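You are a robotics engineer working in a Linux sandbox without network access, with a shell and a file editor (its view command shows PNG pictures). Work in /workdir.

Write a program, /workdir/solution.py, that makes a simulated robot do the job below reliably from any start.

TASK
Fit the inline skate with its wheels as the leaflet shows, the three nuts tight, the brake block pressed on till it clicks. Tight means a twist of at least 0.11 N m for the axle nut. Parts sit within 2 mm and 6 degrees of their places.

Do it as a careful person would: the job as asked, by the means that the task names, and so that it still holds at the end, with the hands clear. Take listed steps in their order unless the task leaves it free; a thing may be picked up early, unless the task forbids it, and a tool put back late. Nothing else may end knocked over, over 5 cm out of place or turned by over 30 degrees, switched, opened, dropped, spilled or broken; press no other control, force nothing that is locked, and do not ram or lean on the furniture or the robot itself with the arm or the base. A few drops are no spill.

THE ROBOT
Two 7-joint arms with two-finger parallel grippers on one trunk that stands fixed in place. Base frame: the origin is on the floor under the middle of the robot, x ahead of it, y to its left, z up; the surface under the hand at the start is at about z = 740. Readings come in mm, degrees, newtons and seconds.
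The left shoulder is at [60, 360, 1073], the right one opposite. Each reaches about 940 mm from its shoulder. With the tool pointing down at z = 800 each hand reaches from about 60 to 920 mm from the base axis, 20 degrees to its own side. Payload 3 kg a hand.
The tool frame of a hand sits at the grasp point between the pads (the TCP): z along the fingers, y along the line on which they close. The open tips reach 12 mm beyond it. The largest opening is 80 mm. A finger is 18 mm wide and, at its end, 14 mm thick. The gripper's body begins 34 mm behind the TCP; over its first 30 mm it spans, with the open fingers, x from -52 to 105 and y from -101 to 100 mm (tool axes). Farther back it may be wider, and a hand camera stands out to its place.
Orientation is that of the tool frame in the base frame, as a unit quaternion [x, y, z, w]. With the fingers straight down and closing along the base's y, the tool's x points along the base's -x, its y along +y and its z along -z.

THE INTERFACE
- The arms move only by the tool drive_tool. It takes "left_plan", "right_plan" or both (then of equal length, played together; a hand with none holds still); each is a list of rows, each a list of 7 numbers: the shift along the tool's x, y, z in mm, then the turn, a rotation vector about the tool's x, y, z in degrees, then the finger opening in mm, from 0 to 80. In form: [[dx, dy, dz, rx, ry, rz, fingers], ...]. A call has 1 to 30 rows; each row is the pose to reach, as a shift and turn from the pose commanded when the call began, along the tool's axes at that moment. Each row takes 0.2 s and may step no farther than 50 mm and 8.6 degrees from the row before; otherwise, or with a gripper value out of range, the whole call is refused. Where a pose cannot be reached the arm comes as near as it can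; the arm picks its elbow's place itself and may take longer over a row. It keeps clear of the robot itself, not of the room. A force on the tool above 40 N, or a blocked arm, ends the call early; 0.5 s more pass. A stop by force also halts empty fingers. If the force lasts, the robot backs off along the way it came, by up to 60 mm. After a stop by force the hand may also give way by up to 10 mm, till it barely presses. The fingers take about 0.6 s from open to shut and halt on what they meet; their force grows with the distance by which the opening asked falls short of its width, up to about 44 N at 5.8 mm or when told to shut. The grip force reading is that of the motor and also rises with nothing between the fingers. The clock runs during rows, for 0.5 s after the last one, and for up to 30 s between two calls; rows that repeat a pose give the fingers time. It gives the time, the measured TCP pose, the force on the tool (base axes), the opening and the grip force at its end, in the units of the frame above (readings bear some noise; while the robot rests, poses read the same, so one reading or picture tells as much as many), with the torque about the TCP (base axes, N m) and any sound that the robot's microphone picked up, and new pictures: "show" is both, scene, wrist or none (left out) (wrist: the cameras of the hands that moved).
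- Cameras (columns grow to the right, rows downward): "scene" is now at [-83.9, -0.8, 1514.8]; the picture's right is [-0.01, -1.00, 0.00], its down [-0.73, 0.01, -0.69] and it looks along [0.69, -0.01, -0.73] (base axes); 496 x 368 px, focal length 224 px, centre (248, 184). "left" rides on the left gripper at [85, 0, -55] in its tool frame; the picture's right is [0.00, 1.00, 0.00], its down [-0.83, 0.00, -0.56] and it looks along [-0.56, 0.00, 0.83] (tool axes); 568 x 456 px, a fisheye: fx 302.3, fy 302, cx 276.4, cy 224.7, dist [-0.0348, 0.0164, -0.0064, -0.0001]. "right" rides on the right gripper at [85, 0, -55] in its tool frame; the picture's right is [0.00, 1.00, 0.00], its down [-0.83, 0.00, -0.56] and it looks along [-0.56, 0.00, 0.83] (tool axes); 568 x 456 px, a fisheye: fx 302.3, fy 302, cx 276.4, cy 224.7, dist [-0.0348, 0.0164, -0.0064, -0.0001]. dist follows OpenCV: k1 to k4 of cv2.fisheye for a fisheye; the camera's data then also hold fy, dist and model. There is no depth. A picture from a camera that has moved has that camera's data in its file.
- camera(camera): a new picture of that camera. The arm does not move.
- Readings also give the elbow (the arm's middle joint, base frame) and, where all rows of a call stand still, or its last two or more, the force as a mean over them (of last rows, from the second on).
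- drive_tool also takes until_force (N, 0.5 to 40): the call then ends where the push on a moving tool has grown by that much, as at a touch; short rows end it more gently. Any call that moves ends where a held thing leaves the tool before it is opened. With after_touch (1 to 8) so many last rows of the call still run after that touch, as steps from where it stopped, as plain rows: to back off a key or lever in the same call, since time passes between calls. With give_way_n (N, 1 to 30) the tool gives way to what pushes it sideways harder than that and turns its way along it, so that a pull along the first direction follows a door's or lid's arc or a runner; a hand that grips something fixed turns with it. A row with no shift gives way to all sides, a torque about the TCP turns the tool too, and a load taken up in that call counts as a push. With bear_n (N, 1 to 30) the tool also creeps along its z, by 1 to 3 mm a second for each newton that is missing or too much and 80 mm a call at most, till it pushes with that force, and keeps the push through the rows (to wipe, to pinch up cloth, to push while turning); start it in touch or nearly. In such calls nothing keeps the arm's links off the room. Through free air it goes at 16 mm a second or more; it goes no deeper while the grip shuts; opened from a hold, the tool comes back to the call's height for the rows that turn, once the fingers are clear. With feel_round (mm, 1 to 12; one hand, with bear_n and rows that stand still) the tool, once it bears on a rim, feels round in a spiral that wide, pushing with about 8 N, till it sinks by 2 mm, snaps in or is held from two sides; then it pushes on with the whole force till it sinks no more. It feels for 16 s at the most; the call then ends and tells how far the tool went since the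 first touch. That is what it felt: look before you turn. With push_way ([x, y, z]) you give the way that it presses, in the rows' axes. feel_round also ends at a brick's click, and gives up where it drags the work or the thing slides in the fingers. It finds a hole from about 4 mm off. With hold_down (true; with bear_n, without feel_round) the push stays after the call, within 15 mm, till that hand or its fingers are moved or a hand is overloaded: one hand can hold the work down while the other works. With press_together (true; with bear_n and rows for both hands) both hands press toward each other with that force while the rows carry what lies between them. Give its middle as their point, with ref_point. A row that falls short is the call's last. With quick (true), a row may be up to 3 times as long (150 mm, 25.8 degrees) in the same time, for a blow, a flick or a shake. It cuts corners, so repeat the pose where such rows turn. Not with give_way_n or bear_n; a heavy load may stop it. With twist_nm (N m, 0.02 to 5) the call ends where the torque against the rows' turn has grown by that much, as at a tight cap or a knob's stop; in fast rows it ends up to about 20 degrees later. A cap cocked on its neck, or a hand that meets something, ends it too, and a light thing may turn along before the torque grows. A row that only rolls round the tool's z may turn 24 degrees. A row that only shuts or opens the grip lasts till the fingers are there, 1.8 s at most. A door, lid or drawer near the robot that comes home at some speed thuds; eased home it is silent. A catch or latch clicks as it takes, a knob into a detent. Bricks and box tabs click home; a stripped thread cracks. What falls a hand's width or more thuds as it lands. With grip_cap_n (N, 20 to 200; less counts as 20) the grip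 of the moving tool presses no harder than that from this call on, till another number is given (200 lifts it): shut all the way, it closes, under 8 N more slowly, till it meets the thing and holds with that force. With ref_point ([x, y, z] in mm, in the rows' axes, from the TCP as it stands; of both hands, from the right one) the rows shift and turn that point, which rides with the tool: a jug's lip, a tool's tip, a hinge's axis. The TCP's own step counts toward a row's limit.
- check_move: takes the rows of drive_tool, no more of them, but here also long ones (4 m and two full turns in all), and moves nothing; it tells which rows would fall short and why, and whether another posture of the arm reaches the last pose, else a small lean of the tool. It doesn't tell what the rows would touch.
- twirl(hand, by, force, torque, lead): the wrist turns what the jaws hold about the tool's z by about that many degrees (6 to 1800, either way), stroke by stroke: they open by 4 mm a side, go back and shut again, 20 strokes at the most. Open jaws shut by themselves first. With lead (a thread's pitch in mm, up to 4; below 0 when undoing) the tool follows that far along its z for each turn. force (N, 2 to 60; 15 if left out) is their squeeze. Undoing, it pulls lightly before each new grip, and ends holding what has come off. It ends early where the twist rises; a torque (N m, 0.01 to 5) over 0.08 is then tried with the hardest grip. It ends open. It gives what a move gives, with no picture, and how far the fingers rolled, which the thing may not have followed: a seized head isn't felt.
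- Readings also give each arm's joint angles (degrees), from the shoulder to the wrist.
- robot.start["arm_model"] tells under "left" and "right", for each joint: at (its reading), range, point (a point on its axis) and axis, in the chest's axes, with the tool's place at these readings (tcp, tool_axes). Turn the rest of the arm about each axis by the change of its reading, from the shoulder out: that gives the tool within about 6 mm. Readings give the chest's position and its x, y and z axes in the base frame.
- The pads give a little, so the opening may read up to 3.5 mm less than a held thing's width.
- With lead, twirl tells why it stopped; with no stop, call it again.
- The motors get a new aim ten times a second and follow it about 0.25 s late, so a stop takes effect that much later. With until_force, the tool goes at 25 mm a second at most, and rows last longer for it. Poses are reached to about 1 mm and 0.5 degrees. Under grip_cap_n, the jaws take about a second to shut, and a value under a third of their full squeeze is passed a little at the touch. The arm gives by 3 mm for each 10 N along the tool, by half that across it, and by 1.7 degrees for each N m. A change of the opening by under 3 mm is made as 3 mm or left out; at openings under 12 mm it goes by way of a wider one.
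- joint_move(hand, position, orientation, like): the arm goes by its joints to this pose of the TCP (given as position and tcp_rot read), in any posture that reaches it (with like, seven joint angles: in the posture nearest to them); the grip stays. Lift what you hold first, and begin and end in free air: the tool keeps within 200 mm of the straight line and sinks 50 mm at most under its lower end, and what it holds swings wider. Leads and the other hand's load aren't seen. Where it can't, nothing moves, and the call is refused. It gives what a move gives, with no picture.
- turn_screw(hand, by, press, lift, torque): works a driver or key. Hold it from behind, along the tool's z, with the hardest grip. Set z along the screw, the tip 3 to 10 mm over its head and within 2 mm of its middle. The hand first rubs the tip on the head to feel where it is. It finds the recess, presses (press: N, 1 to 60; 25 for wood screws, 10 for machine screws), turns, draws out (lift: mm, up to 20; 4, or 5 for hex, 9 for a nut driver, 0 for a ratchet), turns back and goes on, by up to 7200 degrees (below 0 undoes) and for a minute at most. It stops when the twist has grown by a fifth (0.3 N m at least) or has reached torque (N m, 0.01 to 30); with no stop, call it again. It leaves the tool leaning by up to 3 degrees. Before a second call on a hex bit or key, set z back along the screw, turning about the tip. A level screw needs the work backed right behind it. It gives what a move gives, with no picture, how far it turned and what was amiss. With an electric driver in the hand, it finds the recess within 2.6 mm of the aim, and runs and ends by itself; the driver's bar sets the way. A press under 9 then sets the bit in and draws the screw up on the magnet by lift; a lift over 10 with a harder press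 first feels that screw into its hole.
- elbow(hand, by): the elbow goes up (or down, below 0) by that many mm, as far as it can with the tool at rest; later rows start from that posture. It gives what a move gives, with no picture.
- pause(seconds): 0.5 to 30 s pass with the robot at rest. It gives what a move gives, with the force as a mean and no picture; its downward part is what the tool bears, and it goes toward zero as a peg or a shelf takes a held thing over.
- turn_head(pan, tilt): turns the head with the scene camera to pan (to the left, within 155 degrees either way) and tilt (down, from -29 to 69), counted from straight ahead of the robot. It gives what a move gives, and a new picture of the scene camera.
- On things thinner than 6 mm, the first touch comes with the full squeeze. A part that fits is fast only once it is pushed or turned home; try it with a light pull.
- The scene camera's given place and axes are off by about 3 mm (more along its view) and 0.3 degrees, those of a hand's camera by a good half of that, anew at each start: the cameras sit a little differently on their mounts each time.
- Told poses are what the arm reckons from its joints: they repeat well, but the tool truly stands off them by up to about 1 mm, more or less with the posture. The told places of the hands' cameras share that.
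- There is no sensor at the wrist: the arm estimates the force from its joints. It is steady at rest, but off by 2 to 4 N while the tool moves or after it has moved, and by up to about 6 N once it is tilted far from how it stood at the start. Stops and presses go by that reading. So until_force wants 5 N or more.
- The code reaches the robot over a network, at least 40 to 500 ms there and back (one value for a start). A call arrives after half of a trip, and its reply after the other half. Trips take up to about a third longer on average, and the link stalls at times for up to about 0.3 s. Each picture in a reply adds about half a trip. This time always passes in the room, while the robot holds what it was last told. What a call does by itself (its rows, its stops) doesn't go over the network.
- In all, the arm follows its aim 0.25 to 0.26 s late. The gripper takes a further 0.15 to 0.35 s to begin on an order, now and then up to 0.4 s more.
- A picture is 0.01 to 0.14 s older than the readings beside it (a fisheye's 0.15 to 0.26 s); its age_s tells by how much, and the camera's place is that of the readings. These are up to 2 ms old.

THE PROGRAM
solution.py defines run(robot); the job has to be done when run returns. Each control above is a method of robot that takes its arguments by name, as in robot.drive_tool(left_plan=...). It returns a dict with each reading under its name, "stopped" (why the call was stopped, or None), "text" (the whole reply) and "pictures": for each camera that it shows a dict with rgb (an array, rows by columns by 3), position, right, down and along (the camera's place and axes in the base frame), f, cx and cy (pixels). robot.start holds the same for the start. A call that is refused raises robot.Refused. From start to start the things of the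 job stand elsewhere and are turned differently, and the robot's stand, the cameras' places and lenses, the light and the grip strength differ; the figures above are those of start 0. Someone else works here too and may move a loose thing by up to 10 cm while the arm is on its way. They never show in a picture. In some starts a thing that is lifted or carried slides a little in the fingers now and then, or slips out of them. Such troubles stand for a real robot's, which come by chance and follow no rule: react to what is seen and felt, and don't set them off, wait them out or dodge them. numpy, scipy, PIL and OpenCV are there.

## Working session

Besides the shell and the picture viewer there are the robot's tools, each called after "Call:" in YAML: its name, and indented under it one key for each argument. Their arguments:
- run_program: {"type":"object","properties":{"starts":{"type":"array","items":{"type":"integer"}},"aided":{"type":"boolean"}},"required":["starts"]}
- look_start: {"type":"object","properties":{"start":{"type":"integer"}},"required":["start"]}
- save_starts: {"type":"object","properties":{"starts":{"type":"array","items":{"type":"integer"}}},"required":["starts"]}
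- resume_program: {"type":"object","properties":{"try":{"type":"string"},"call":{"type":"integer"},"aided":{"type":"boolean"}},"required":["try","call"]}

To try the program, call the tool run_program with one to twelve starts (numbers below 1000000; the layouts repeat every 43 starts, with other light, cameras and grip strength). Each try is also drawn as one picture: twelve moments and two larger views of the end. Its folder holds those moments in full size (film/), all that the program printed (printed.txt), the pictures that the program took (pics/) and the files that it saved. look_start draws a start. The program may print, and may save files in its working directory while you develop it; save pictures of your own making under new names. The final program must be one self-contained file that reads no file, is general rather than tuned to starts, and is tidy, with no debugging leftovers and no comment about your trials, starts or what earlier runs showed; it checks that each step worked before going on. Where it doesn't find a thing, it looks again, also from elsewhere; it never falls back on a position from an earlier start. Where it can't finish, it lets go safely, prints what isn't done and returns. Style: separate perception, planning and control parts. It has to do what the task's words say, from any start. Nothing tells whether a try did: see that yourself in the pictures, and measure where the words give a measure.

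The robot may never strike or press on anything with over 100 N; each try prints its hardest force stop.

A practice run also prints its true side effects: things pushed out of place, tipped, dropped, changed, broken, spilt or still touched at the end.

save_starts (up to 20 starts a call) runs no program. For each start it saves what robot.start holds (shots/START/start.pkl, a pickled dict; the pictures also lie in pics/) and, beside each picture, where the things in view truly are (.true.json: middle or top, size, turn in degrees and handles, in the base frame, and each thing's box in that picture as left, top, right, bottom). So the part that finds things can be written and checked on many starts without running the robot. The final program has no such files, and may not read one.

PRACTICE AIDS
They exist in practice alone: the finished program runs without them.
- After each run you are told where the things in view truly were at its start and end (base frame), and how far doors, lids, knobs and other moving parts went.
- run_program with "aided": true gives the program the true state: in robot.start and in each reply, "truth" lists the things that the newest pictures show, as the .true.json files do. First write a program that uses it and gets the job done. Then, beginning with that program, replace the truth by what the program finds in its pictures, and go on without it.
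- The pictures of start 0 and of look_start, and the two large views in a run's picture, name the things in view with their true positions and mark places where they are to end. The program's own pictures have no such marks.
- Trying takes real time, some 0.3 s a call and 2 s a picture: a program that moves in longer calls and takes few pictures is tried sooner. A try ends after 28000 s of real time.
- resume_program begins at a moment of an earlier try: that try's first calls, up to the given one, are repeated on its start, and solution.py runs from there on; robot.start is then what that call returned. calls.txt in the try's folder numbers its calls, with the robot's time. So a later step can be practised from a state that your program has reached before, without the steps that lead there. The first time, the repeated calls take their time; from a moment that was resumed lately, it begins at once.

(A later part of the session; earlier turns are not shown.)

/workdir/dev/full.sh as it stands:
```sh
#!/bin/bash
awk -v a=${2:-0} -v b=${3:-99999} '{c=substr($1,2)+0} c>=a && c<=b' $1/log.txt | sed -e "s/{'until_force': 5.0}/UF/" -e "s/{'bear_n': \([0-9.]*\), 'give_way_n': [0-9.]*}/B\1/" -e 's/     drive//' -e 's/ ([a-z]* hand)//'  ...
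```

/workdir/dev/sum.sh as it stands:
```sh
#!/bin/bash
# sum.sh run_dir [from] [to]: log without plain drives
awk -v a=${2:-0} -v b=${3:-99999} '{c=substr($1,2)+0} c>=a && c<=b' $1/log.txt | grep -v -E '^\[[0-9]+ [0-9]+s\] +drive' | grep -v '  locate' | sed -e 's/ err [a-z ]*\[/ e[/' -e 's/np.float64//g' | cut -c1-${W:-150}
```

```bash
cd /workdir; dev/sum.sh runs/024_start44 41 | grep -v -E "check_load|measure_post|recognise" | sed -e 's/ open.*rel/ rel/' | cut -c1-110
```

```text
[53 89s] pick bearing left ok=True h-0 t0 rel 0 cost 0.1 
[61 101s] try_on lower bearing ok=True height -17.3 (seat -39.7) 
[67 113s] proud lower bearing -0.3 
[68 114s] ===== lower bearing toe axle real 2 min
[83 136s] pick bearing left ok=True h-0 t0 rel 0 cost 0.1 
[91 148s] try_on lower bearing ok=True height -15.9 (seat -39.7) 
[96 159s] proud lower bearing 0.6 
[97 160s] ===== lower bearing heel axle real 3 min
[112 182s] pick bearing left ok=True h-0 t0 rel 0 cost 0.1 
[121 194s] try_on lower bearing ok=True height -18.0 (seat -39.7) 
[127 206s] proud lower bearing -0.3 
[128 207s] ===== spacer middle axle real 4 min
[144 230s] pick spacer left ok=True h-0 t0 rel 0 cost 0.1 
[152 243s] try_on spacer ok=True height -31.0 (seat -31.2) 
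[153 244s] ===== spacer toe axle real 4 min
[165 262s] pick spacer left ok=True h-0 t0 rel 0 cost 0.1 
[173 275s] try_on spacer ok=True height -30.6 (seat -31.2) 
[174 277s] ===== spacer heel axle real 5 min
[187 295s] pick spacer left ok=True h-45 t0 rel 0 cost 1.4 
[198 312s] try_on spacer ok=True height -31.1 (seat -31.2) 
[199 314s] ===== wheel middle axle real 6 min
[211 335s] pick wheel right ok=True h-0 t0 rel 0 cost 0.1 
[212 338s] PRINT Trying again, as the wheel slipped out of the right hand
[219 344s] find_on_post None 
[225 350s] detect wheel wanted 1: [([-5.5, -172.8, 11.5], 0)] 
[235 366s] pick wheel right ok=True h-0 t0 rel 0 cost 0.1 
[241 376s] try_on wheel ok=True height -31.2 (seat -31.3) 
[246 385s] proud wheel -0.2 
[247 386s] ===== wheel toe axle real 7 min
[261 407s] pick wheel right ok=True h-0 t0 rel 0 cost 0.1 
[271 425s] try_on wheel ok=True height -29.7 (seat -31.3) 
[278 437s] proud wheel 0.7 
[279 438s] ===== wheel heel axle real 9 min
[292 457s] pick wheel right ok=True h-0 t0 rel 0 cost 0.1 
[299 469s] try_on wheel ok=True height -30.7 (seat -31.3) 
[304 479s] proud wheel 1.0 
[305 480s] ===== upper bearing middle axle real 10 min
[318 500s] pick bearing left ok=True h-0 t0 rel 0 cost 0.1 
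[326 512s] try_on upper bearing ok=True height -17.3 (seat -22.7) 
[333 525s] proud upper bearing -0.5 
[334 526s] ===== upper bearing toe axle real 11 min
[347 544s] pick bearing left ok=True h-0 t0 rel 0 cost 0.1 
[356 558s] try_on upper bearing ok=True height -17.3 (seat -22.7) 
[362 569s] proud upper bearing -0.7 
[363 570s] ===== upper bearing heel axle real 12 min
[375 587s] pick bearing left ok=True h-0 t0 rel 0 cost 0.1 
[382 597s] try_on upper bearing ok=True height -18.2 (seat -22.7) 
[387 606s] proud upper bearing -0.7 
[388 607s] ===== plate middle axle real 13 min
[402 630s] pick plate right ok=True h90 t7 rel 0 cost 12.2 
[414 645s] try_on plate ok=True height -16.6 (seat -16.5) 
[415 647s] ===== washer middle axle real 14 min
[428 669s] pick washer left ok=True h-0 t0 rel 0 cost 0.1 
[437 683s] try_on washer ok=True height -11.9 (seat -13.6) 
[442 692s] proud washer -0.0 
[443 694s] ===== washer toe axle real 16 min
[459 716s] pick washer left ok=True h30 t0 rel 0 cost 1.0 
[469 731s] try_on washer ok=True height -13.1 (seat -13.6) 
[470 732s] ===== washer heel axle real 17 min
[483 750s] pick washer left ok=True h-45 t0 rel 0 cost 1.5 
[490 759s] try_on washer ok=False height 4.1 (seat -13.6) 
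[502 775s] try_on washer ok=True height -12.1 (seat -13.6) 
[508 785s] proud washer -0.6 
[509 786s] ===== nut middle axle real 20 min
[524 811s] pick nut right ok=True h-0 t0 rel 0 cost 0.1 
[534 824s] try_on nut ok=True height 2.8 (seat -4.7) 
[551 930s]     twirl r 0 {'by': 480, 'force': 15, 'torque': 0.22, 'lead': 1.0} [597.   -1.1 840.4] h73.1 t0.4 
[555 937s] proud nut 1.2 
[556 938s] ===== nut toe axle real 28 min
[569 958s] pick nut right ok=True h-0 t0 rel 0 cost 0.2 
[577 968s] try_on nut ok=True height 1.5 (seat -4.7) 
[598 1076s]     twirl r 0 {'by': 480, 'force': 15, 'torque': 0.22, 'lead': 1.0} [597.  -81.6 839.9] h75.5 t0.4
[602 1084s] proud nut 0.8 
[603 1085s] ===== nut heel axle real 37 min
[616 1105s] pick nut right ok=True h60 t25 rel -50 cost 78.9 
[616 1105s] plan_set_down [ 218.2 -375.6   16.1] h-60 t50 
[631 1133s] pick nut right ok=True h-53 t12 rel -50 cost 39.8 
[631 1133s] plan_set_down [ 217.1 -372.9   15.5] h-60 t50 
[647 1159s] pick nut right ok=True h-0 t0 rel 0 cost 0.1 
[654 1170s] try_on nut ok=True height 2.8 (seat -4.7) 
[672 1267s]     twirl r 0 {'by': 480, 'force': 15, 'torque': 0.22, 'lead': 1.0} [597.6  78.3 839.5] h58.9 t0.6
[676 1273s] proud nut 1.8 
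[677 1274s] ===== brake block brake stud real 46 min
[689 1293s] pick brake block right ok=True h-0 t0 rel 0 cost 0.1 
[700 1311s] try_on brake block ok=True height -4.3 (seat -3.5) 
[706 1322s] proud brake block -1.3 
[709 1330s] PRINT The skate is fitted.
```

```bash
cd /workdir && echo 47; dev/full.sh runs/024_start47 23 | cut -c1-170; echo 58; dev/full.sh runs/024_start58 23 | cut -c1-150
```

```text
47
[23 44s] recognise wheel views 3 [ 219.8 -354.5   13.4] tilt 0.0 sup 0.75 n 97 err skate wheel [-2.2 -1.2  1.7] tilt 0 
[23 44s] recognise wheel views 3 [ 252.8 -236.    12.7] tilt 0.0 sup 0.76 n 77 err skate wheel [-2.2 -0.7  1.1] tilt 0 
[23 44s] recognise wheel views 2 [ -55.9 -259.9    9.9] tilt 28.4 sup 0.86 n 44 err skate wheel [-1.9 -1.5  2.3] tilt 29 (1.8s cpu)
[23 44s] detect wheel wanted 3: [([-55.9, -259.9, 12.4], 28), ([252.8, -236.0, 11.5], 0), ([219.8, -354.5, 11.5], 0)] (3.4s cpu)
[23 44s] recognise nut views 2 [  83.5 -397.6    9.4] tilt 0.0 sup 0.71 n 50  
[23 44s] recognise nut views 2 [  81.5 -283.4    8.8] tilt 0.0 sup 0.79 n 49  
[23 44s] recognise nut views 2 [  47.1 -216.3    9.4] tilt 0.0 sup 0.77 n 49  
[23 44s] detect nut wanted 3: [([81.5, -283.4, 8.0], 0), ([47.1, -216.3, 8.0], 0), ([83.5, -397.6, 8.0], 0)] (1.5s cpu)
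[23 44s] recognise brake block views 2 [  91.6 -336.6   13. ] tilt 0.0 sup 0.71 n 51  
[23 44s] detect brake block wanted 1: [([91.6, -336.6, 12.5], 0)] 
[24 54s] r 11  [539.  -84.3 821.1] h0.0 t0.2 w 79.9 F [ 1. -1.  0.]  
[26 56s] r 4  [494.4 -39.7 802.3] h0.0 t0.3 w 79.9 F [ 0. -1.  1.]  
[27 56s] recognise plate views 2 [-2.5 -1.6 13.9] tilt 0.0 sup 0.63 n 144 err frame plate [-2.4 -1.2  2.3] tilt 0 
[28 60s] r 6  [ 514.4 -179.6  784.1] h0.2 t0.1 w 20.2 F [-0.  0.  0.]  
[29 63s] r 16 UF [ 514.7 -179.4  764.3] h0.2 t0.1 w 20.2 F [ 0. -1. -0.] row 12: the force on the tool passed its limit at 40 N (the readings are from after the stop); th
[29 63s] PRINT Stopped, as the right arm was stopped: stopped in row 12: the force on the tool passed its limit at 40 N (the readings are from after the stop); th
[30 65s] r 2  [ 514.3 -179.4  800. ] h0.2 t0.1 w 20.2 F [ 1. -1.  0.]  
[31 69s] r 12  [ 429.8 -480.2  999.8] h0.2 t0.1 w 79.9 F [ 0. -0.  0.]  
[31 69s] PRINT Not done: lower bearing on the middle axle, lower bearing on the toe axle, lower bearing on the heel axle, spacer on the middle axle, spacer on the toe axl
58
[23 33s] recognise wheel views 2 [  74.6 -246.7    9.2] tilt 0.0 sup 0.79 n 58 err skate wheel [-0.1 -1.8 -2.6] tilt 0 
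[23 33s] recognise wheel views 2 [  -8.1 -418.7    7.1] tilt 0.0 sup 0.78 n 55 err skate wheel [-0.2 -1.5 -4.7] tilt 0 
[23 33s] recognise wheel views 3 [ 261.  -176.9    9.2] tilt 0.0 sup 0.82 n 69 err skate wheel [ 0.5 -2.5 -2.6] tilt 0 
[23 33s] detect wheel wanted 3: [([261.0, -176.9, 11.5], 0), ([74.6, -246.7, 11.5], 0), ([-8.1, -418.7, 11.5], 0)] (1.4s cpu)
[23 33s] recognise nut views 2 [  74.  -332.3    3.4] tilt 0.0 sup 0.69 n 45  
[23 33s] recognise nut views 2 [  79.1 -370.7    2.4] tilt 0.0 sup 0.76 n 48  
[23 33s] recognise nut views 3 [ 332.8 -270.3   -7.6] tilt 180.0 sup 0.46 n 90  (3.1s cpu)
[23 33s] recognise nut views 2 [ -88.1 -198.4   -3.7] tilt 102.3 sup 0.00 n 0  (1.9s cpu)
[23 33s] recognise nut views 3 [ 175.9 -450.8  -14.2] tilt 0.0 sup 0.00 n 0  
[23 33s] recognise nut views 2 [ -50.9 -271.2   -1.8] tilt 94.8 sup 0.00 n 0  (2.5s cpu)
[23 33s] detect nut wanted 3: [([79.1, -370.7, 8.0], 0), ([74.0, -332.3, 8.0], 0), ([332.8, -270.3, -4.0], 180)] (9.3s cpu)
[23 33s] recognise brake block views 3 [ 229.7 -281.1    8.5] tilt 0.0 sup 0.57 n 94  
[23 33s] detect brake block wanted 1: [([229.7, -281.1, 12.5], 0)] (1.3s cpu)
[24 48s] r 11  [588.5 -84.6 821.4] h-0.2 t0.2 w 79.9 F [ 0. -0.  0.]  
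[26 50s] r 4  [544.  -40.1 802.6] h-0.2 t0.2 w 79.9 F [-0.  0.  1.]  
[27 50s] recognise plate views 2 [ 3.1 -1.6  8.4] tilt 0.0 sup 0.77 n 144 err frame plate [ 2.1 -1.5 -3.4] tilt 0 
[28 52s] r 6  [ 523.  -179.7  784.4] h-0.1 t0.1 w 20.2 F [-1. -0.  0.]  
[29 56s] r 16 UF [ 523.9 -180.   764.3] h-0.1 t0.1 w 20.2 F [-1.  0.  1.] row 12: TOUCH 
[30 56s] r 2  [ 523.4 -179.9  794.3] h-0.1 t0.1 w 20.2 F [-1.  0. -0.]  
[30 56s] feel_board 752.30 
[31 59s] r 9  [561.5 -62.4 823.7] h-55.3 t0.1 w 79.9 F [ 1. -2.  0.]  
[33 61s] r 9  [571.8 -41.1 823.9] h-0.2 t0.3 w 79.9 F [-0. -2.  0.]  
[35 64s] r 9  [561.1 -21.2 824.3] h54.9 t0.1 w 79.9 F [-0. -1. -0.]  
[37 66s] r 9  [538.6 -17.7 824.3] h109.6 t0.2 w 79.9 F [ 1. -1.  1.]  
[38 66s] calibrate FAILED 
[39 68s] r 6  [551.2 -16.3 847.3] h79.8 t0.1 w 79.9 F [-2. -1.  0.]  
[41 71s] r 9  [569.5 -30.6 847.1] h24.7 t0.2 w 79.9 F [-1. -0.  1.]  
[43 73s] r 9  [568.2 -53.7 846.9] h-30.3 t0.2 w 79.9 F [-1.  0.  1.]  
[44 73s] calibrate FAILED 
[44 73s] PRINT Stopped, as the right camera could not be calibrated.
[45 77s] r 13  [ 429.6 -480.   999.6] h-0.1 t0.3 w 79.9 F [-0.  0. -0.]  
[45 77s] PRINT Not done: lower bearing on the middle axle, lower bearing on the toe axle, lower bearing on the heel axle, spacer on the middle axle, s
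```

```bash
cd /workdir; ls; ls runs | tail -12; wc -l src/*.py; cat dev/build.sh; cat dev/sum.sh
```

```text
__pycache__
dev
pics
runs
shots
solution.py
src
start0
021_start9
022_start44
022_start47
023_start44
023_start47
023_start50
024_start43
024_start44
024_start47
024_start50
024_start53
024_start58
  108 src/a_head.py
  144 src/b_model.py
  234 src/c_view.py
   34 src/d_cal.py
  122 src/e_detect.py
  304 src/f_plan.py
  152 src/g_control.py
  432 src/h_job.py
 1530 total
#!/bin/bash
# build.sh [hooks...]: writes solution.py, with dev hooks appended if named
cd /workdir/src; cat a_head.py b_model.py c_view.py d_cal.py e_detect.py f_plan.py g_control.py h_job.py > /workdir/dev/clean.py
cp /workdir/dev/clean.py /workdir/solution.py
for h in "$@"; do cat /workdir/dev/$h.py >> /workdir/solution.py; done
python3 -m py_compile /workdir/solution.py && wc -l /workdir/solution.py
#!/bin/bash
# sum.sh run_dir [from] [to]: log without plain drives
awk -v a=${2:-0} -v b=${3:-99999} '{c=substr($1,2)+0} c>=a && c<=b' $1/log.txt | grep -v -E '^\[[0-9]+ [0-9]+s\] +drive' | grep -v '  locate' | sed -e 's/ err [a-z ]*\[/ e[/' -e 's/np.float64//g' | cut -c1-${W:-150}
```

```bash
cd /workdir; cat src/a_head.py src/b_model.py src/c_view.py src/d_cal.py
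```

```text
"""Fits an inline skate with its bearings, spacers, wheels, plate, washers, nuts and brake block.

Lengths are in mm, angles in degrees and forces in N. The file has five parts: the model of the
kit and of the robot, perception, planning, control, and the job that ties them together.
"""
from copy import copy
from dataclasses import dataclass, field, replace
from functools import cached_property
from itertools import product
from typing import Callable

import cv2
import numpy as np
from scipy import ndimage
from scipy.optimize import least_squares
from scipy.spatial.transform import Rotation

# ---------------------------------------------------------------------------------------------
# Geometry
# ---------------------------------------------------------------------------------------------

UP = np.array([0.0, 0.0, 1.0])


def vec(x=0.0, y=0.0, z=0.0):
    return np.array([x, y, z], float)


def at_height(point, z):
    return vec(point[0], point[1], z)


def apart(a, b):
    """The distance between two points as seen from above."""
    return float(np.hypot(a[0] - b[0], a[1] - b[1]))


def turn(axis, angle):
    return Rotation.from_euler(axis, angle, degrees=True)


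def facing_down(yaw=0.0, pitch=0.0):
    """A tool orientation: fingers down, turned by yaw, their tips swung ahead by pitch."""
    return turn('z', yaw) * turn('y', 180.0 - pitch)


def heading_of(rotation):
    """The yaw of a tool orientation, counted within the range that the wrist can turn through."""
    across = rotation.apply(vec(y=1.0))
    return float((np.degrees(np.arctan2(-across[0], across[1])) + 120.0) % 360.0 - 120.0)


def circle(radius, z, count):
    angle = np.arange(count) * 2 * np.pi / count
    return np.column_stack([radius * np.cos(angle), radius * np.sin(angle), np.full(count, z)])


@dataclass(frozen=True, eq=False)
class Pose:
    position: np.ndarray
    rotation: Rotation = field(default_factory=Rotation.identity)

    def to_world(self, points):
        return np.asarray(points, float) @ self.rotation.as_matrix().T + self.position

    def to_local(self, points):
        return (np.asarray(points, float) - self.position) @ self.rotation.as_matrix()

    def shifted(self, shift):
        return Pose(self.position + shift, self.rotation)

    def raised_to(self, z):
        return Pose(at_height(self.position, z), self.rotation)

    def compose(self, inner):
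        return Pose(self.to_world(inner.position), self.rotation * inner.rotation)

    def relative(self, other):
        return Pose(self.to_local(other.position), self.rotation.inv() * other.rotation)

    def is_near(self, other, distance, angle):
        step = self.relative(other)
        return np.linalg.norm(step.position) < distance and np.degrees(step.rotation.magnitude()) < angle

    @property
    def axis(self):
        return self.rotation.apply(UP)

    @property
    def tilt(self):
        return float(np.degrees(np.arccos(np.clip(self.axis[2], -1.0, 1.0))))

    @property
    def yaw(self):
        ahead = self.rotation.apply(vec(1.0))
        return float(np.degrees(np.arctan2(ahead[1], ahead[0])))


def between(start, goal, step, angle):
    """Tool poses from just after start up to goal, at most one step and one angle apart."""
    headings = [heading_of(pose.rotation) for pose in (start, goal)]
    first, last = (turn('z', -heading) * pose.rotation for heading, pose in zip(headings, (start, goal)))
    swing = (last * first.inv()).as_rotvec(degrees=True)
    shift, spin = goal.position - start.position, headings[1] - headings[0]
    count = int(np.ceil(max(np.linalg.norm(shift) / step, (abs(spin) + np.linalg.norm(swing)) / angle, 1)))
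    return [Pose(start.position + share * shift,
                 turn('z', headings[0] + share * spin) * Rotation.from_rotvec(share * swing, degrees=True) * first)
            for share in np.arange(1, count + 1) / count]


# ---------------------------------------------------------------------------------------------
# Model of the robot, in the axes of a hand's tool
# ---------------------------------------------------------------------------------------------

SIDES = {'left': 1.0, 'right': -1.0}
SHOULDER = vec(60.0, 360.0, 1073.0)
WRIST_BACK, WRIST_OFFSET, ARM_LENGTH = 207.0, 88.0, 719.4
WRIST_MIDDLE = -45.0                    # the middle of the last joint's range
TIP, FINGER_HALF_WIDTH = 12.0, 9.0
WIDEST = 80.0
PITCH_RANGE = (-50.0, 25.0)             # how far a hand can lean with its fingertips on a surface
# Cross-sections of a finger: z, half its width, and from where to where it lies outside the pad.
FINGER_SECTIONS = ((TIP, 8.0, (0.7, 12.0)), (5.0, 9.0, (0.7, 15.0)), (-6.0, 9.0, (0.7, 18.0)),
                   (-7.0, 9.0, (5.0, 19.0)), (-20.0, 11.0, (10.0, 27.0)), (-34.0, 12.0, (16.0, 36.0)))
HAND_BODY = np.vstack([
    [(x, y, z) for x, z in ((-25, -50), (-17, -34), (-6, -34), (6, -34), (17, -34), (25, -50))
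     for y in range(-100, 101, 10)],
    [(x, y, z) for x, z in ((-52, -45), (-41, -45), (-30, -45), (36, -56), (47, -56), (58, -56), (70, -56),
                            (78, -52), (87, -48), (96, -58), (105, -68)) for y in range(-30, 31, 10)],
    circle(60.0, -120.0, 12), circle(60.0, -200.0, 12)])
CAMERA_MOUNT = Pose(vec(85.0, 0.0, -55.0), turn('y', -34.19) * turn('z', 90.0))
LENS_RADIUS, PALM_ROW, PALM_BEND = 300, 422, 0.0007     # the part of a picture that shows the room


# ---------------------------------------------------------------------------------------------
# Model of the kit. Its frame lies on the board under the middle of the plate, x toward the boot.
# ---------------------------------------------------------------------------------------------

@dataclass(frozen=True, eq=False)
class Shape:
    """The edges of a part, about its own z axis."""
    rings: tuple = ()       # (radius, z) or (radius, z, x, y): circles that show as edges
    drums: tuple = ()       # (radius, bottom, top): cylinders whose flanks show as edges
    covers: tuple = ()      # (radius, bottom, top): cylinders that only hide what is behind them
    lines: tuple = ()       # (start, end): straight edges

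    def raised(self, by):
        return Shape(tuple((radius, z + by, *rest) for radius, z, *rest in self.rings),
                     tuple((radius, bottom + by, top + by) for radius, bottom, top in self.drums),
                     tuple((radius, bottom + by, top + by) for radius, bottom, top in self.covers),
                     tuple((start + by * UP, end + by * UP) for start, end in self.lines))

    def __add__(self, other):
        return Shape(self.rings + other.rings, self.drums + other.drums,
                     self.covers + other.covers, self.lines + other.lines)


def on_both_faces(height, *radii):
    return tuple((radius, z) for radius in radii for z in (-height / 2, height / 2))


def plate_edges(start, end):
    return tuple((vec(x, start, 2.0), vec(x, end, 2.0)) for x in (-16.0, 16.0))


@dataclass(frozen=True, eq=False)
class Kind:
    """A kind of part. Its frame lies in its middle."""
    name: str
    count: int
    shape: Shape
    width: float
    height: float
    grip: float             # how far above its middle the tool holds it
    colour: Callable        # of redness, yellowness and brightness: how well a pixel matches
    patch: tuple            # the radii between which that colour shows from above
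    length: float = 0.0     # by how much it is longer than wide
    has_top: bool = False   # whether it matters which way up it is

    @property
    def is_flat(self):
        return self.height < 5


BEARING = Kind('bearing', 6, Shape(on_both_faces(7, 6.2, 9.45) + ((11, -3.5), (4.5, 3.5)), ((11, -3.5, 3.5),)),
               width=22, height=7, grip=9.5, patch=(6, 9.5),
               colour=lambda red, yellow, light: (red - yellow / 1.9 > 0.09) & (yellow < 0.05))
SPACER = Kind('spacer', 3, Shape(on_both_faces(10, 6.4, 4.1), ((6.4, -5, 5),)),
              width=13, height=10, grip=8.5, patch=(0, 6.5),
              colour=lambda red, yellow, light: (yellow - 1.9 * red > 0.15) & (yellow > 0.12))
WHEEL = Kind('wheel', 3, Shape(on_both_faces(23, 17.7, 11), covers=((17.7, -11.5, 11.5), (28, -6, 6))),
             width=60, height=23, grip=5.5, patch=(19, 29),
             colour=lambda red, yellow, light: (red > 0.2) & (yellow > 0.12))
PLATE = Kind('plate', 1, Shape(tuple((3.6, 2, 0, y) for y in (-80, 0, 80)), lines=plate_edges(-80, 80)),
             width=32, height=4, grip=9.3, patch=(0, 15), length=162,
             colour=lambda red, yellow, light: (red < -0.09) & (yellow < -0.17))
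WASHER = Kind('washer', 3, Shape(on_both_faces(2, 9, 3.6), ((9, -1, 1),)),
              width=18, height=2, grip=9.5, patch=(4, 9),
              colour=lambda red, yellow, light: (red < -0.05) & (yellow < -0.11) & (light > -0.9))
NUT = Kind('nut', 3, Shape(((10.5, 8), (10.5, -3.3), (3.3, 8), (8, -8), (3.5, -8)), ((10.5, -3.3, 8), (8, -8, -3.3))),
           width=21.5, height=16, grip=10, patch=(0, 10), has_top=True,
           colour=lambda red, yellow, light: (red < -0.08) * (yellow < -0.15) * np.clip(-light, 0, 1))
BLOCK = Kind('brake block', 1, Shape(((17, 11), (17, -12.5), (5.5, -12.5)), ((17, -12.5, 11),)),
             width=34, height=25, grip=14, patch=(0, 16), has_top=True,
             colour=lambda red, yellow, light: (np.abs(red + 0.075) < 0.04) & (yellow - 1.9 * red > 0.03))
WOOD_TINT, WOOD_SPREAD = np.array([0.2, 0.34, 4.9]), np.array([0.11, 0.18, 0.8])

# The axles and the brake stud, from their tips down.
HOLE = Shape(((3.6, 0),))
THREAD = Shape(((2.1, 0),), ((3, -20, -0.8),))
AXLE = THREAD + Shape(((3.9, -20), (3.9, -43.3), (6.9, -45)), ((3.9, -43.3, -20),))
STUD = Shape(((4.3, 0), (5, -17)), ((5, -17, -0.8),))
AXLE_TIPS = {'middle axle': vec(101, -10, 81.5), 'toe axle': vec(101, -90, 81.5), 'heel axle': vec(101, 70, 81.5)}
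STUD_TIP = vec(97.5, 128, 54.5)
SKATE_LEAN = turn('y', 0.9)


@dataclass(frozen=True, eq=False)
class Step:
    """One step of the leaflet."""
    name: str
    kind: Kind
    seat: float             # where the part's middle ends, from the tip of its axle or stud
    caught: float           # how far its underside must pass that tip for it to be threaded
    press: float = 0.0      # the force that brings it down while it is held
    prod: float = None      # the opening at which the fingertips then push it home


LOWER_BEARING = Step('lower bearing', BEARING, seat=-39.7, caught=8, prod=12)
SPACER_STEP = Step('spacer', SPACER, seat=-31.2, caught=33, press=10)
WHEEL_STEP = Step('wheel', WHEEL, seat=-31.3, caught=30, press=10, prod=24)
UPPER_BEARING = Step('upper bearing', BEARING, seat=-22.7, caught=8, prod=12)
PLATE_STEP = Step('plate', PLATE, seat=-16.5, caught=10, press=10)
WASHER_STEP = Step('washer', WASHER, seat=-13.6, caught=8, press=6)
NUT_STEP = Step('nut', NUT, seat=-4.7, caught=2)
BLOCK_STEP = Step('brake block', BLOCK, seat=-3.5, caught=2.5, press=18, prod=0)
THREAD_PITCH, THREAD_TURNS = 1.0, 5.4   # a nut runs freely for at least so many turns
TIGHTENING_TORQUE = 0.22                # N m, twice what the task asks

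TABLE_HEIGHT, BOARD_THICKNESS = 740.0, 12.0
BOARD = (-45.0, 295.0, -440.0, 440.0)
PEG_ROWS = ((BEARING, 0, 11.5), (BEARING, 60, 11.5), (SPACER, 120, 13.0), (WASHER, 180, 13.0))
PEGGED = [(kind, vec(x, y, z)) for kind, x, z in PEG_ROWS for y in (215, 280, 345)]
PLATE_REST = vec(0, 0, 12.0)
PEGS = [place[:2] for _, place in PEGGED] + [(20, y) for y in (-215, -275, -335)]
# What stands about the parts: x from, x to, y from, y to, height.
SKATE = ((79, 136, -119, 147, 38), (126, 136, -85, 80, 66),         # cradle and frame, then the boot
         (136, 290, 15, 112, 96), (136, 255, -35, 15, 96), (136, 228, -75, -35, 92),
         (136, 205, -112, -75, 88), (136, 178, -132, -112, 72))
RAILS = ((-22, 22, -52, -38, 12), (-22, 22, 38, 52, 12))
SURROUNDINGS = ((170, 480, 452, 640, 115),) + tuple(                # basket, leaning leaflet
    (335 + 0.33 * (height - 10), 560, -290, 295, height) for height in (10, 40, 70, 100, 140, 190, 255))


# ---------------------------------------------------------------------------------------------
# Perception
# ---------------------------------------------------------------------------------------------

EDGE_FLOOR = 2.0            # grey levels a pixel: weaker gradients count as grain
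RUN_PIXELS = 7.0            # the length of one run of an outline
CLEAR_SUPPORT, FAINT_SUPPORT = 0.55, 0.36
LEVEL = 4.0                 # a part that leans by less counts as level
SEARCH_AREA = (-100, 420, -520, 520)


class View:
    """One picture of a hand's camera, with the pose and the opening that the hand had."""

    def __init__(self, picture, tool, opening, mount):
        self.picture, self.tool, self.opening = picture, tool, opening
        self.camera = tool.compose(mount)
        self.focal = np.array([picture['f'], picture['fy']])
        self.centre = np.array([picture['cx'], picture['cy']])
        self.rgb = picture['rgb'].astype(np.float32)

    def remounted(self, mount):
        """The same picture, for a camera that sits on the hand as given."""
        view = copy(self)
        view.camera = self.tool.compose(mount)
        return view

    def carried_to(self, tool):
        """The same picture, as it would show a held part with the hand at another pose."""
        view = copy(self)
        view.tool, view.camera = tool, tool.compose(self.tool.relative(self.camera))
        return view

    def project(self, points):
        local = self.camera.to_local(points)
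        across = np.maximum(np.hypot(local[..., 0], local[..., 1]), 1e-9)
        angle = np.arctan2(across, local[..., 2])
        k1, k2, k3, k4 = self.picture['dist']
        square = angle * angle
        radius = angle * (1 + square * (k1 + square * (k2 + square * (k3 + square * k4))))
        return self.centre + self.focal * local[..., :2] * (radius / across)[..., None]

    @staticmethod
    def sample(image, pixels):
        """The values of an image at pixel places of any array shape."""
        flat = pixels.reshape(-1, 2).astype(np.float32)
        count = len(flat)
        padded = np.pad(flat, ((0, -count % 1024 + 1024), (0, 0))).reshape(-1, 1024, 2)
        values = cv2.remap(image, padded, None, cv2.INTER_LINEAR)
        return values.reshape(padded.shape[0] * 1024, -1)[:count].reshape(
            pixels.shape[:-1] + image.shape[2:])

    def sees(self, points):
        """Which points fall in the picture, clear of the hand itself."""
        return self.sample(self.open_sight, self.project(points)) > 0.99

    @cached_property
    def open_sight(self):
        rows, columns = self.rgb.shape[:2]
        mask = np.zeros((rows, columns), np.uint8)
        cv2.circle(mask, tuple(int(v) for v in self.centre), LENS_RADIUS, 1, -1)
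        palm = PALM_ROW - PALM_BEND * (np.arange(columns) - self.centre[0]) ** 2
        mask[np.arange(rows)[:, None] > palm] = mask[:3] = mask[:, :3] = mask[:, -3:] = 0
        for side in (-1, 1):
            corners = [self.project(self.tool.to_world(
                [(x, side * (self.opening / 2 + y), z) for x in (-half, half) for y in span]))
                for z, half, span in FINGER_SECTIONS]
            for lower, upper in zip(corners, corners[1:]):
                hull = cv2.convexHull(np.vstack([lower, upper]).round().astype(np.int32))
                cv2.fillConvexPoly(mask, hull, 0)
        return cv2.erode(mask, np.ones((3, 3), np.uint8)).astype(np.float32)

    @cached_property
    def slopes(self):
        """The gradients of brightness and of two colour differences, by their local strength."""
        red, green, blue = cv2.split(cv2.GaussianBlur(self.rgb, (0, 0), 0.7))
        channels = cv2.merge([(red + 2 * green + blue) / 4, 1.5 * (red - green), green - blue])
        along_u = cv2.Sobel(channels, cv2.CV_32F, 1, 0) / 8
        along_v = cv2.Sobel(channels, cv2.CV_32F, 0, 1) / 8
        energy = cv2.GaussianBlur((along_u ** 2 + along_v ** 2).sum(axis=2), (0, 0), 3.0)
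        scale = 1 / np.sqrt(energy + EDGE_FLOOR ** 2)[..., None]
        return along_u * scale, along_v * scale

    @cached_property
    def tints(self):
        """Redness, yellowness and brightness of each pixel, as logarithms against the bare board."""
        smooth = cv2.GaussianBlur(self.rgb, (0, 0), 0.7)
        red, green, blue = np.log(smooth + 6).transpose(2, 0, 1)
        tints = np.dstack([red - green, green - blue, green])
        exposed = (smooth[..., 0] < 247) | (smooth[..., 1] < 175)
        wood = exposed & (self.open_sight > 0) & (np.abs(tints - WOOD_TINT) < WOOD_SPREAD).all(axis=2)
        reference = np.median(tints[wood], axis=0) if wood.sum() > 2000 else WOOD_TINT
        return np.where(exposed[..., None], tints - reference, 0.0).astype(np.float32)

    def colour_match(self, kind):
        return kind.colour(*self.tints.transpose(2, 0, 1)).astype(np.float32)

    def edge_strength(self, pixels, normals):
        """How strongly runs of pixels (last but one axis) lie on an edge with these normals."""
        along_u, along_v = (self.sample(slope, pixels) for slope in self.slopes)
        across = along_u * normals[..., :1] + along_v * normals[..., 1:]
        return np.linalg.norm(across.mean(axis=-2), axis=-1)


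def hidden_by_drums(points, eye, drums):
    """Which points are hidden from the eye by the drums of a shape, all in the shape's frame."""
    way = eye - points
    rise = np.where(np.abs(way[..., 2]) < 1e-6, 1e-6, way[..., 2])
    nearest = -(points[..., :2] * way[..., :2]).sum(-1) / ((way[..., :2] ** 2).sum(-1) + 1e-9)
    hidden = np.zeros(points.shape[:-1], bool)
    for radius, bottom, top in drums:
        ends = np.sort([(z - points[..., 2]) / rise for z in (bottom + 0.1, top - 0.1)], axis=0)
        first, last = np.maximum(ends[0], 0.0), np.minimum(ends[1], 1.0)
        closest = points + way * np.clip(nearest, first, np.maximum(first, last))[..., None]
        hidden |= (first < last) & (np.hypot(closest[..., 0], closest[..., 1]) < radius - 0.1)
    return hidden


def outline(shape, eye, run):
    """The edges of a shape that show from the eye, cut into runs of four points."""
    bearing = np.arctan2(eye[1], eye[0])
    curves = []
    for radius, z, *offset in shape.rings:
        count = 4 * int(np.clip(2 * np.pi * radius / run, 8, 40))
        angle = bearing + (np.arange(count) + 0.5) * 2 * np.pi / count
        ring = np.column_stack([radius * np.cos(angle), radius * np.sin(angle), np.full(count, z)])
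        curves.append(ring + vec(*offset))
    lines = list(shape.lines)
    for radius, bottom, top in shape.drums:
        if top - bottom > 3 and np.hypot(*eye[:2]) > 2 * radius:
            for side in (-1, 1):
                angle = bearing + side * np.arccos(radius / np.hypot(*eye[:2]))
                foot = radius * vec(np.cos(angle), np.sin(angle))
                lines.append((foot + UP * (bottom + 0.5), foot + UP * (top - 0.5)))
    for start, end in np.array(lines, float):
        way = (end - start) / np.linalg.norm(end - start)
        seen = np.linalg.norm(np.cross(end - start, eye - start)) / np.linalg.norm(eye - start)
        count = 4 * int(np.clip(round(seen / run), 1, 24))
        curves.append(np.linspace(start + 0.2 * way, end - 0.2 * way, count))
    runs = np.vstack(curves).reshape(-1, 4, 3)
    return runs[~hidden_by_drums(runs, eye, shape.drums + shape.covers).any(axis=1)]


class Trace:
    """The outline that a shape would have in one view."""

    def __init__(self, view, shape, pose):
        eye = pose.to_local(view.camera.position)
        runs = outline(shape, eye, RUN_PIXELS * np.linalg.norm(eye) / view.focal[0])
        self.view = view
        self.runs = runs[view.sees(pose.to_world(runs)).all(axis=1)]
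        tangents = np.gradient(view.project(pose.to_world(self.runs)), axis=1)
        normals = np.stack([-tangents[..., 1], tangents[..., 0]], axis=-1)
        self.normals = normals / (np.linalg.norm(normals, axis=-1, keepdims=True) + 1e-9)

    def pixels(self, pose):
        return self.view.project(pose.to_world(self.runs))

    def scores(self, pose, shifts):
        """The summed edge strength for each shift of the pose."""
        pixels = self.view.project(pose.to_world(self.runs) + shifts[:, None, None])
        return self.view.edge_strength(pixels, self.normals).sum(axis=1)

    def offsets(self, pose):
        """For each run: how many pixels beside it the nearest edge lies, and how clear that is."""
        steps = np.arange(-2.5, 2.6, 0.5)
        pixels = self.pixels(pose) + steps[:, None, None, None] * self.normals
        profile = self.view.edge_strength(pixels, self.normals)
        before, middle, after = profile[:-2], profile[1:-1], profile[2:]
        peaks = np.where((middle > before) & (middle >= after), middle, 0.0)
        best = np.argmax(peaks * np.exp(-steps[1:-1, None] ** 2 / 6), axis=0), np.arange(len(self.runs))
        bend = np.minimum(before[best] - 2 * middle[best] + after[best], -1e-6)
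        between = np.clip((before[best] - after[best]) / (2 * bend), -0.5, 0.5)
        return steps[1:-1][best[0]] + 0.5 * between, np.clip((peaks[best] - 0.25) / 0.5, 0.0, 1.0)


@dataclass(frozen=True)
class Fit:
    """A pose found in pictures."""
    pose: Pose
    support: float = 0.0    # the share of the outline that lies on edges
    runs: int = 0           # how many runs of outline were in sight


def nudged(pose, change):
    """A pose shifted along, and then turned about, the base's axes."""
    return Pose(pose.position + change[:3], Rotation.from_rotvec(change[3:], degrees=True) * pose.rotation)


def best_shift(views, shape, pose, reach, rise=0.0):
    """The pose within reach sideways and within rise in height whose outline meets most edges."""
    traces = [Trace(view, shape, pose) for view in views]
    step = max(0.5, 1.6 * min(np.linalg.norm(view.camera.position - pose.position) / view.focal[0]
                              for view in views))
    level, upright = (np.arange(-round(span / step), round(span / step) + 1) * step for span in (reach, rise))
    shifts = np.stack(np.meshgrid(level, level, upright), axis=-1).reshape(-1, 3)
    shifts = shifts[np.hypot(shifts[:, 0], shifts[:, 1]) <= reach + step / 2]
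    scores = sum(trace.scores(pose, shifts) for trace in traces)
    return pose.shifted(shifts[np.argmax(scores)])


def refine(views, shape, pose, freedom):
    """Draws a shape's outline onto the nearest edges in all views.

    freedom tells how far the pose may well be off: three shifts and three turns.
    """
    freedom = np.maximum(np.array(freedom, float), 1e-6)
    change = np.zeros(6)
    for width in (1.2, 0.8, 0.6, 0.6):
        current = nudged(pose, change)
        traces = [trace for trace in (Trace(view, shape, current) for view in views) if len(trace.runs)]
        if not traces:
            return Fit(pose)
        offsets, clarity = (np.concatenate(values) for values in zip(*(t.offsets(current) for t in traces)))
        slopes = np.column_stack([np.concatenate([
            ((t.pixels(nudged(pose, change + 0.1 * unit)) - t.pixels(current)) * t.normals).sum(-1).mean(-1)
            for t in traces]) / 0.1 for unit in np.eye(6)])
        step = np.zeros(6)
        for _ in range(4):
            misses = offsets - slopes @ step
            weights = clarity / (1 + (misses / width) ** 2) ** 2
            normal = slopes.T @ (slopes * weights[:, None]) + np.diag(freedom ** -2)
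            step = np.linalg.solve(normal, slopes.T @ (weights * offsets) - change / freedom ** 2)
        change += step
    support = np.sum(clarity * np.exp(-(misses / 0.9) ** 2)) / max(len(misses), 12)
    return Fit(nudged(pose, change), float(support), len(misses))


def locate(views, shape, guess, reach, rise=0.0, tilt=0.0, spin=0.0):
    """Finds a shape near a guess of its pose."""
    start = best_shift(views, shape, guess, reach, rise)
    return refine(views, shape, start, (3.0, 3.0, min(rise, 3.0), tilt, tilt, spin))


def calibrate(views, shape, marks, guess):
    """Finds how the camera sits on the hand, from a level pattern seen with the hand turned various ways.

    The marks are the pattern's places in its own frame, and the guess of that frame must have
    the right height. Returns the camera's mount and the pattern's pose, or None.
    """
    def unpack(values):
        return nudged(CAMERA_MOUNT, values[:6]), nudged(guess, np.insert(values[6:], 3, (0.0, 0.0)))

    def misses(values):
        mount, pattern = unpack(values)
        errors = [view.remounted(mount).project(pattern.to_world(mark)) - pixel
                  for view, mark, pixel in sightings]
        return np.append(np.ravel(errors) / 0.4, values / (3, 3, 3, 0.2, 0.2, 0.2, 9, 9, 0.25, 3))

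    values = np.zeros(10)
    for reach in (9.0, 2.5):
        mount, pattern = unpack(values)
        sightings = []
        for view in views:
            mounted = view.remounted(mount)
            for mark in marks:
                place = pattern.to_world(mark)
                if np.linalg.norm(place - mounted.camera.position) < 240:
                    fit = locate([mounted], shape, Pose(place), reach)
                    if fit.support > 0.45:
                        sightings.append((view, mark, mounted.project(fit.pose.position)))
        if len(sightings) < 7:
            return None
        result = least_squares(misses, values, loss='soft_l1')
        values = result.x
    return unpack(values) if np.median(np.abs(result.fun[:-10])) < 1.5 else None
```

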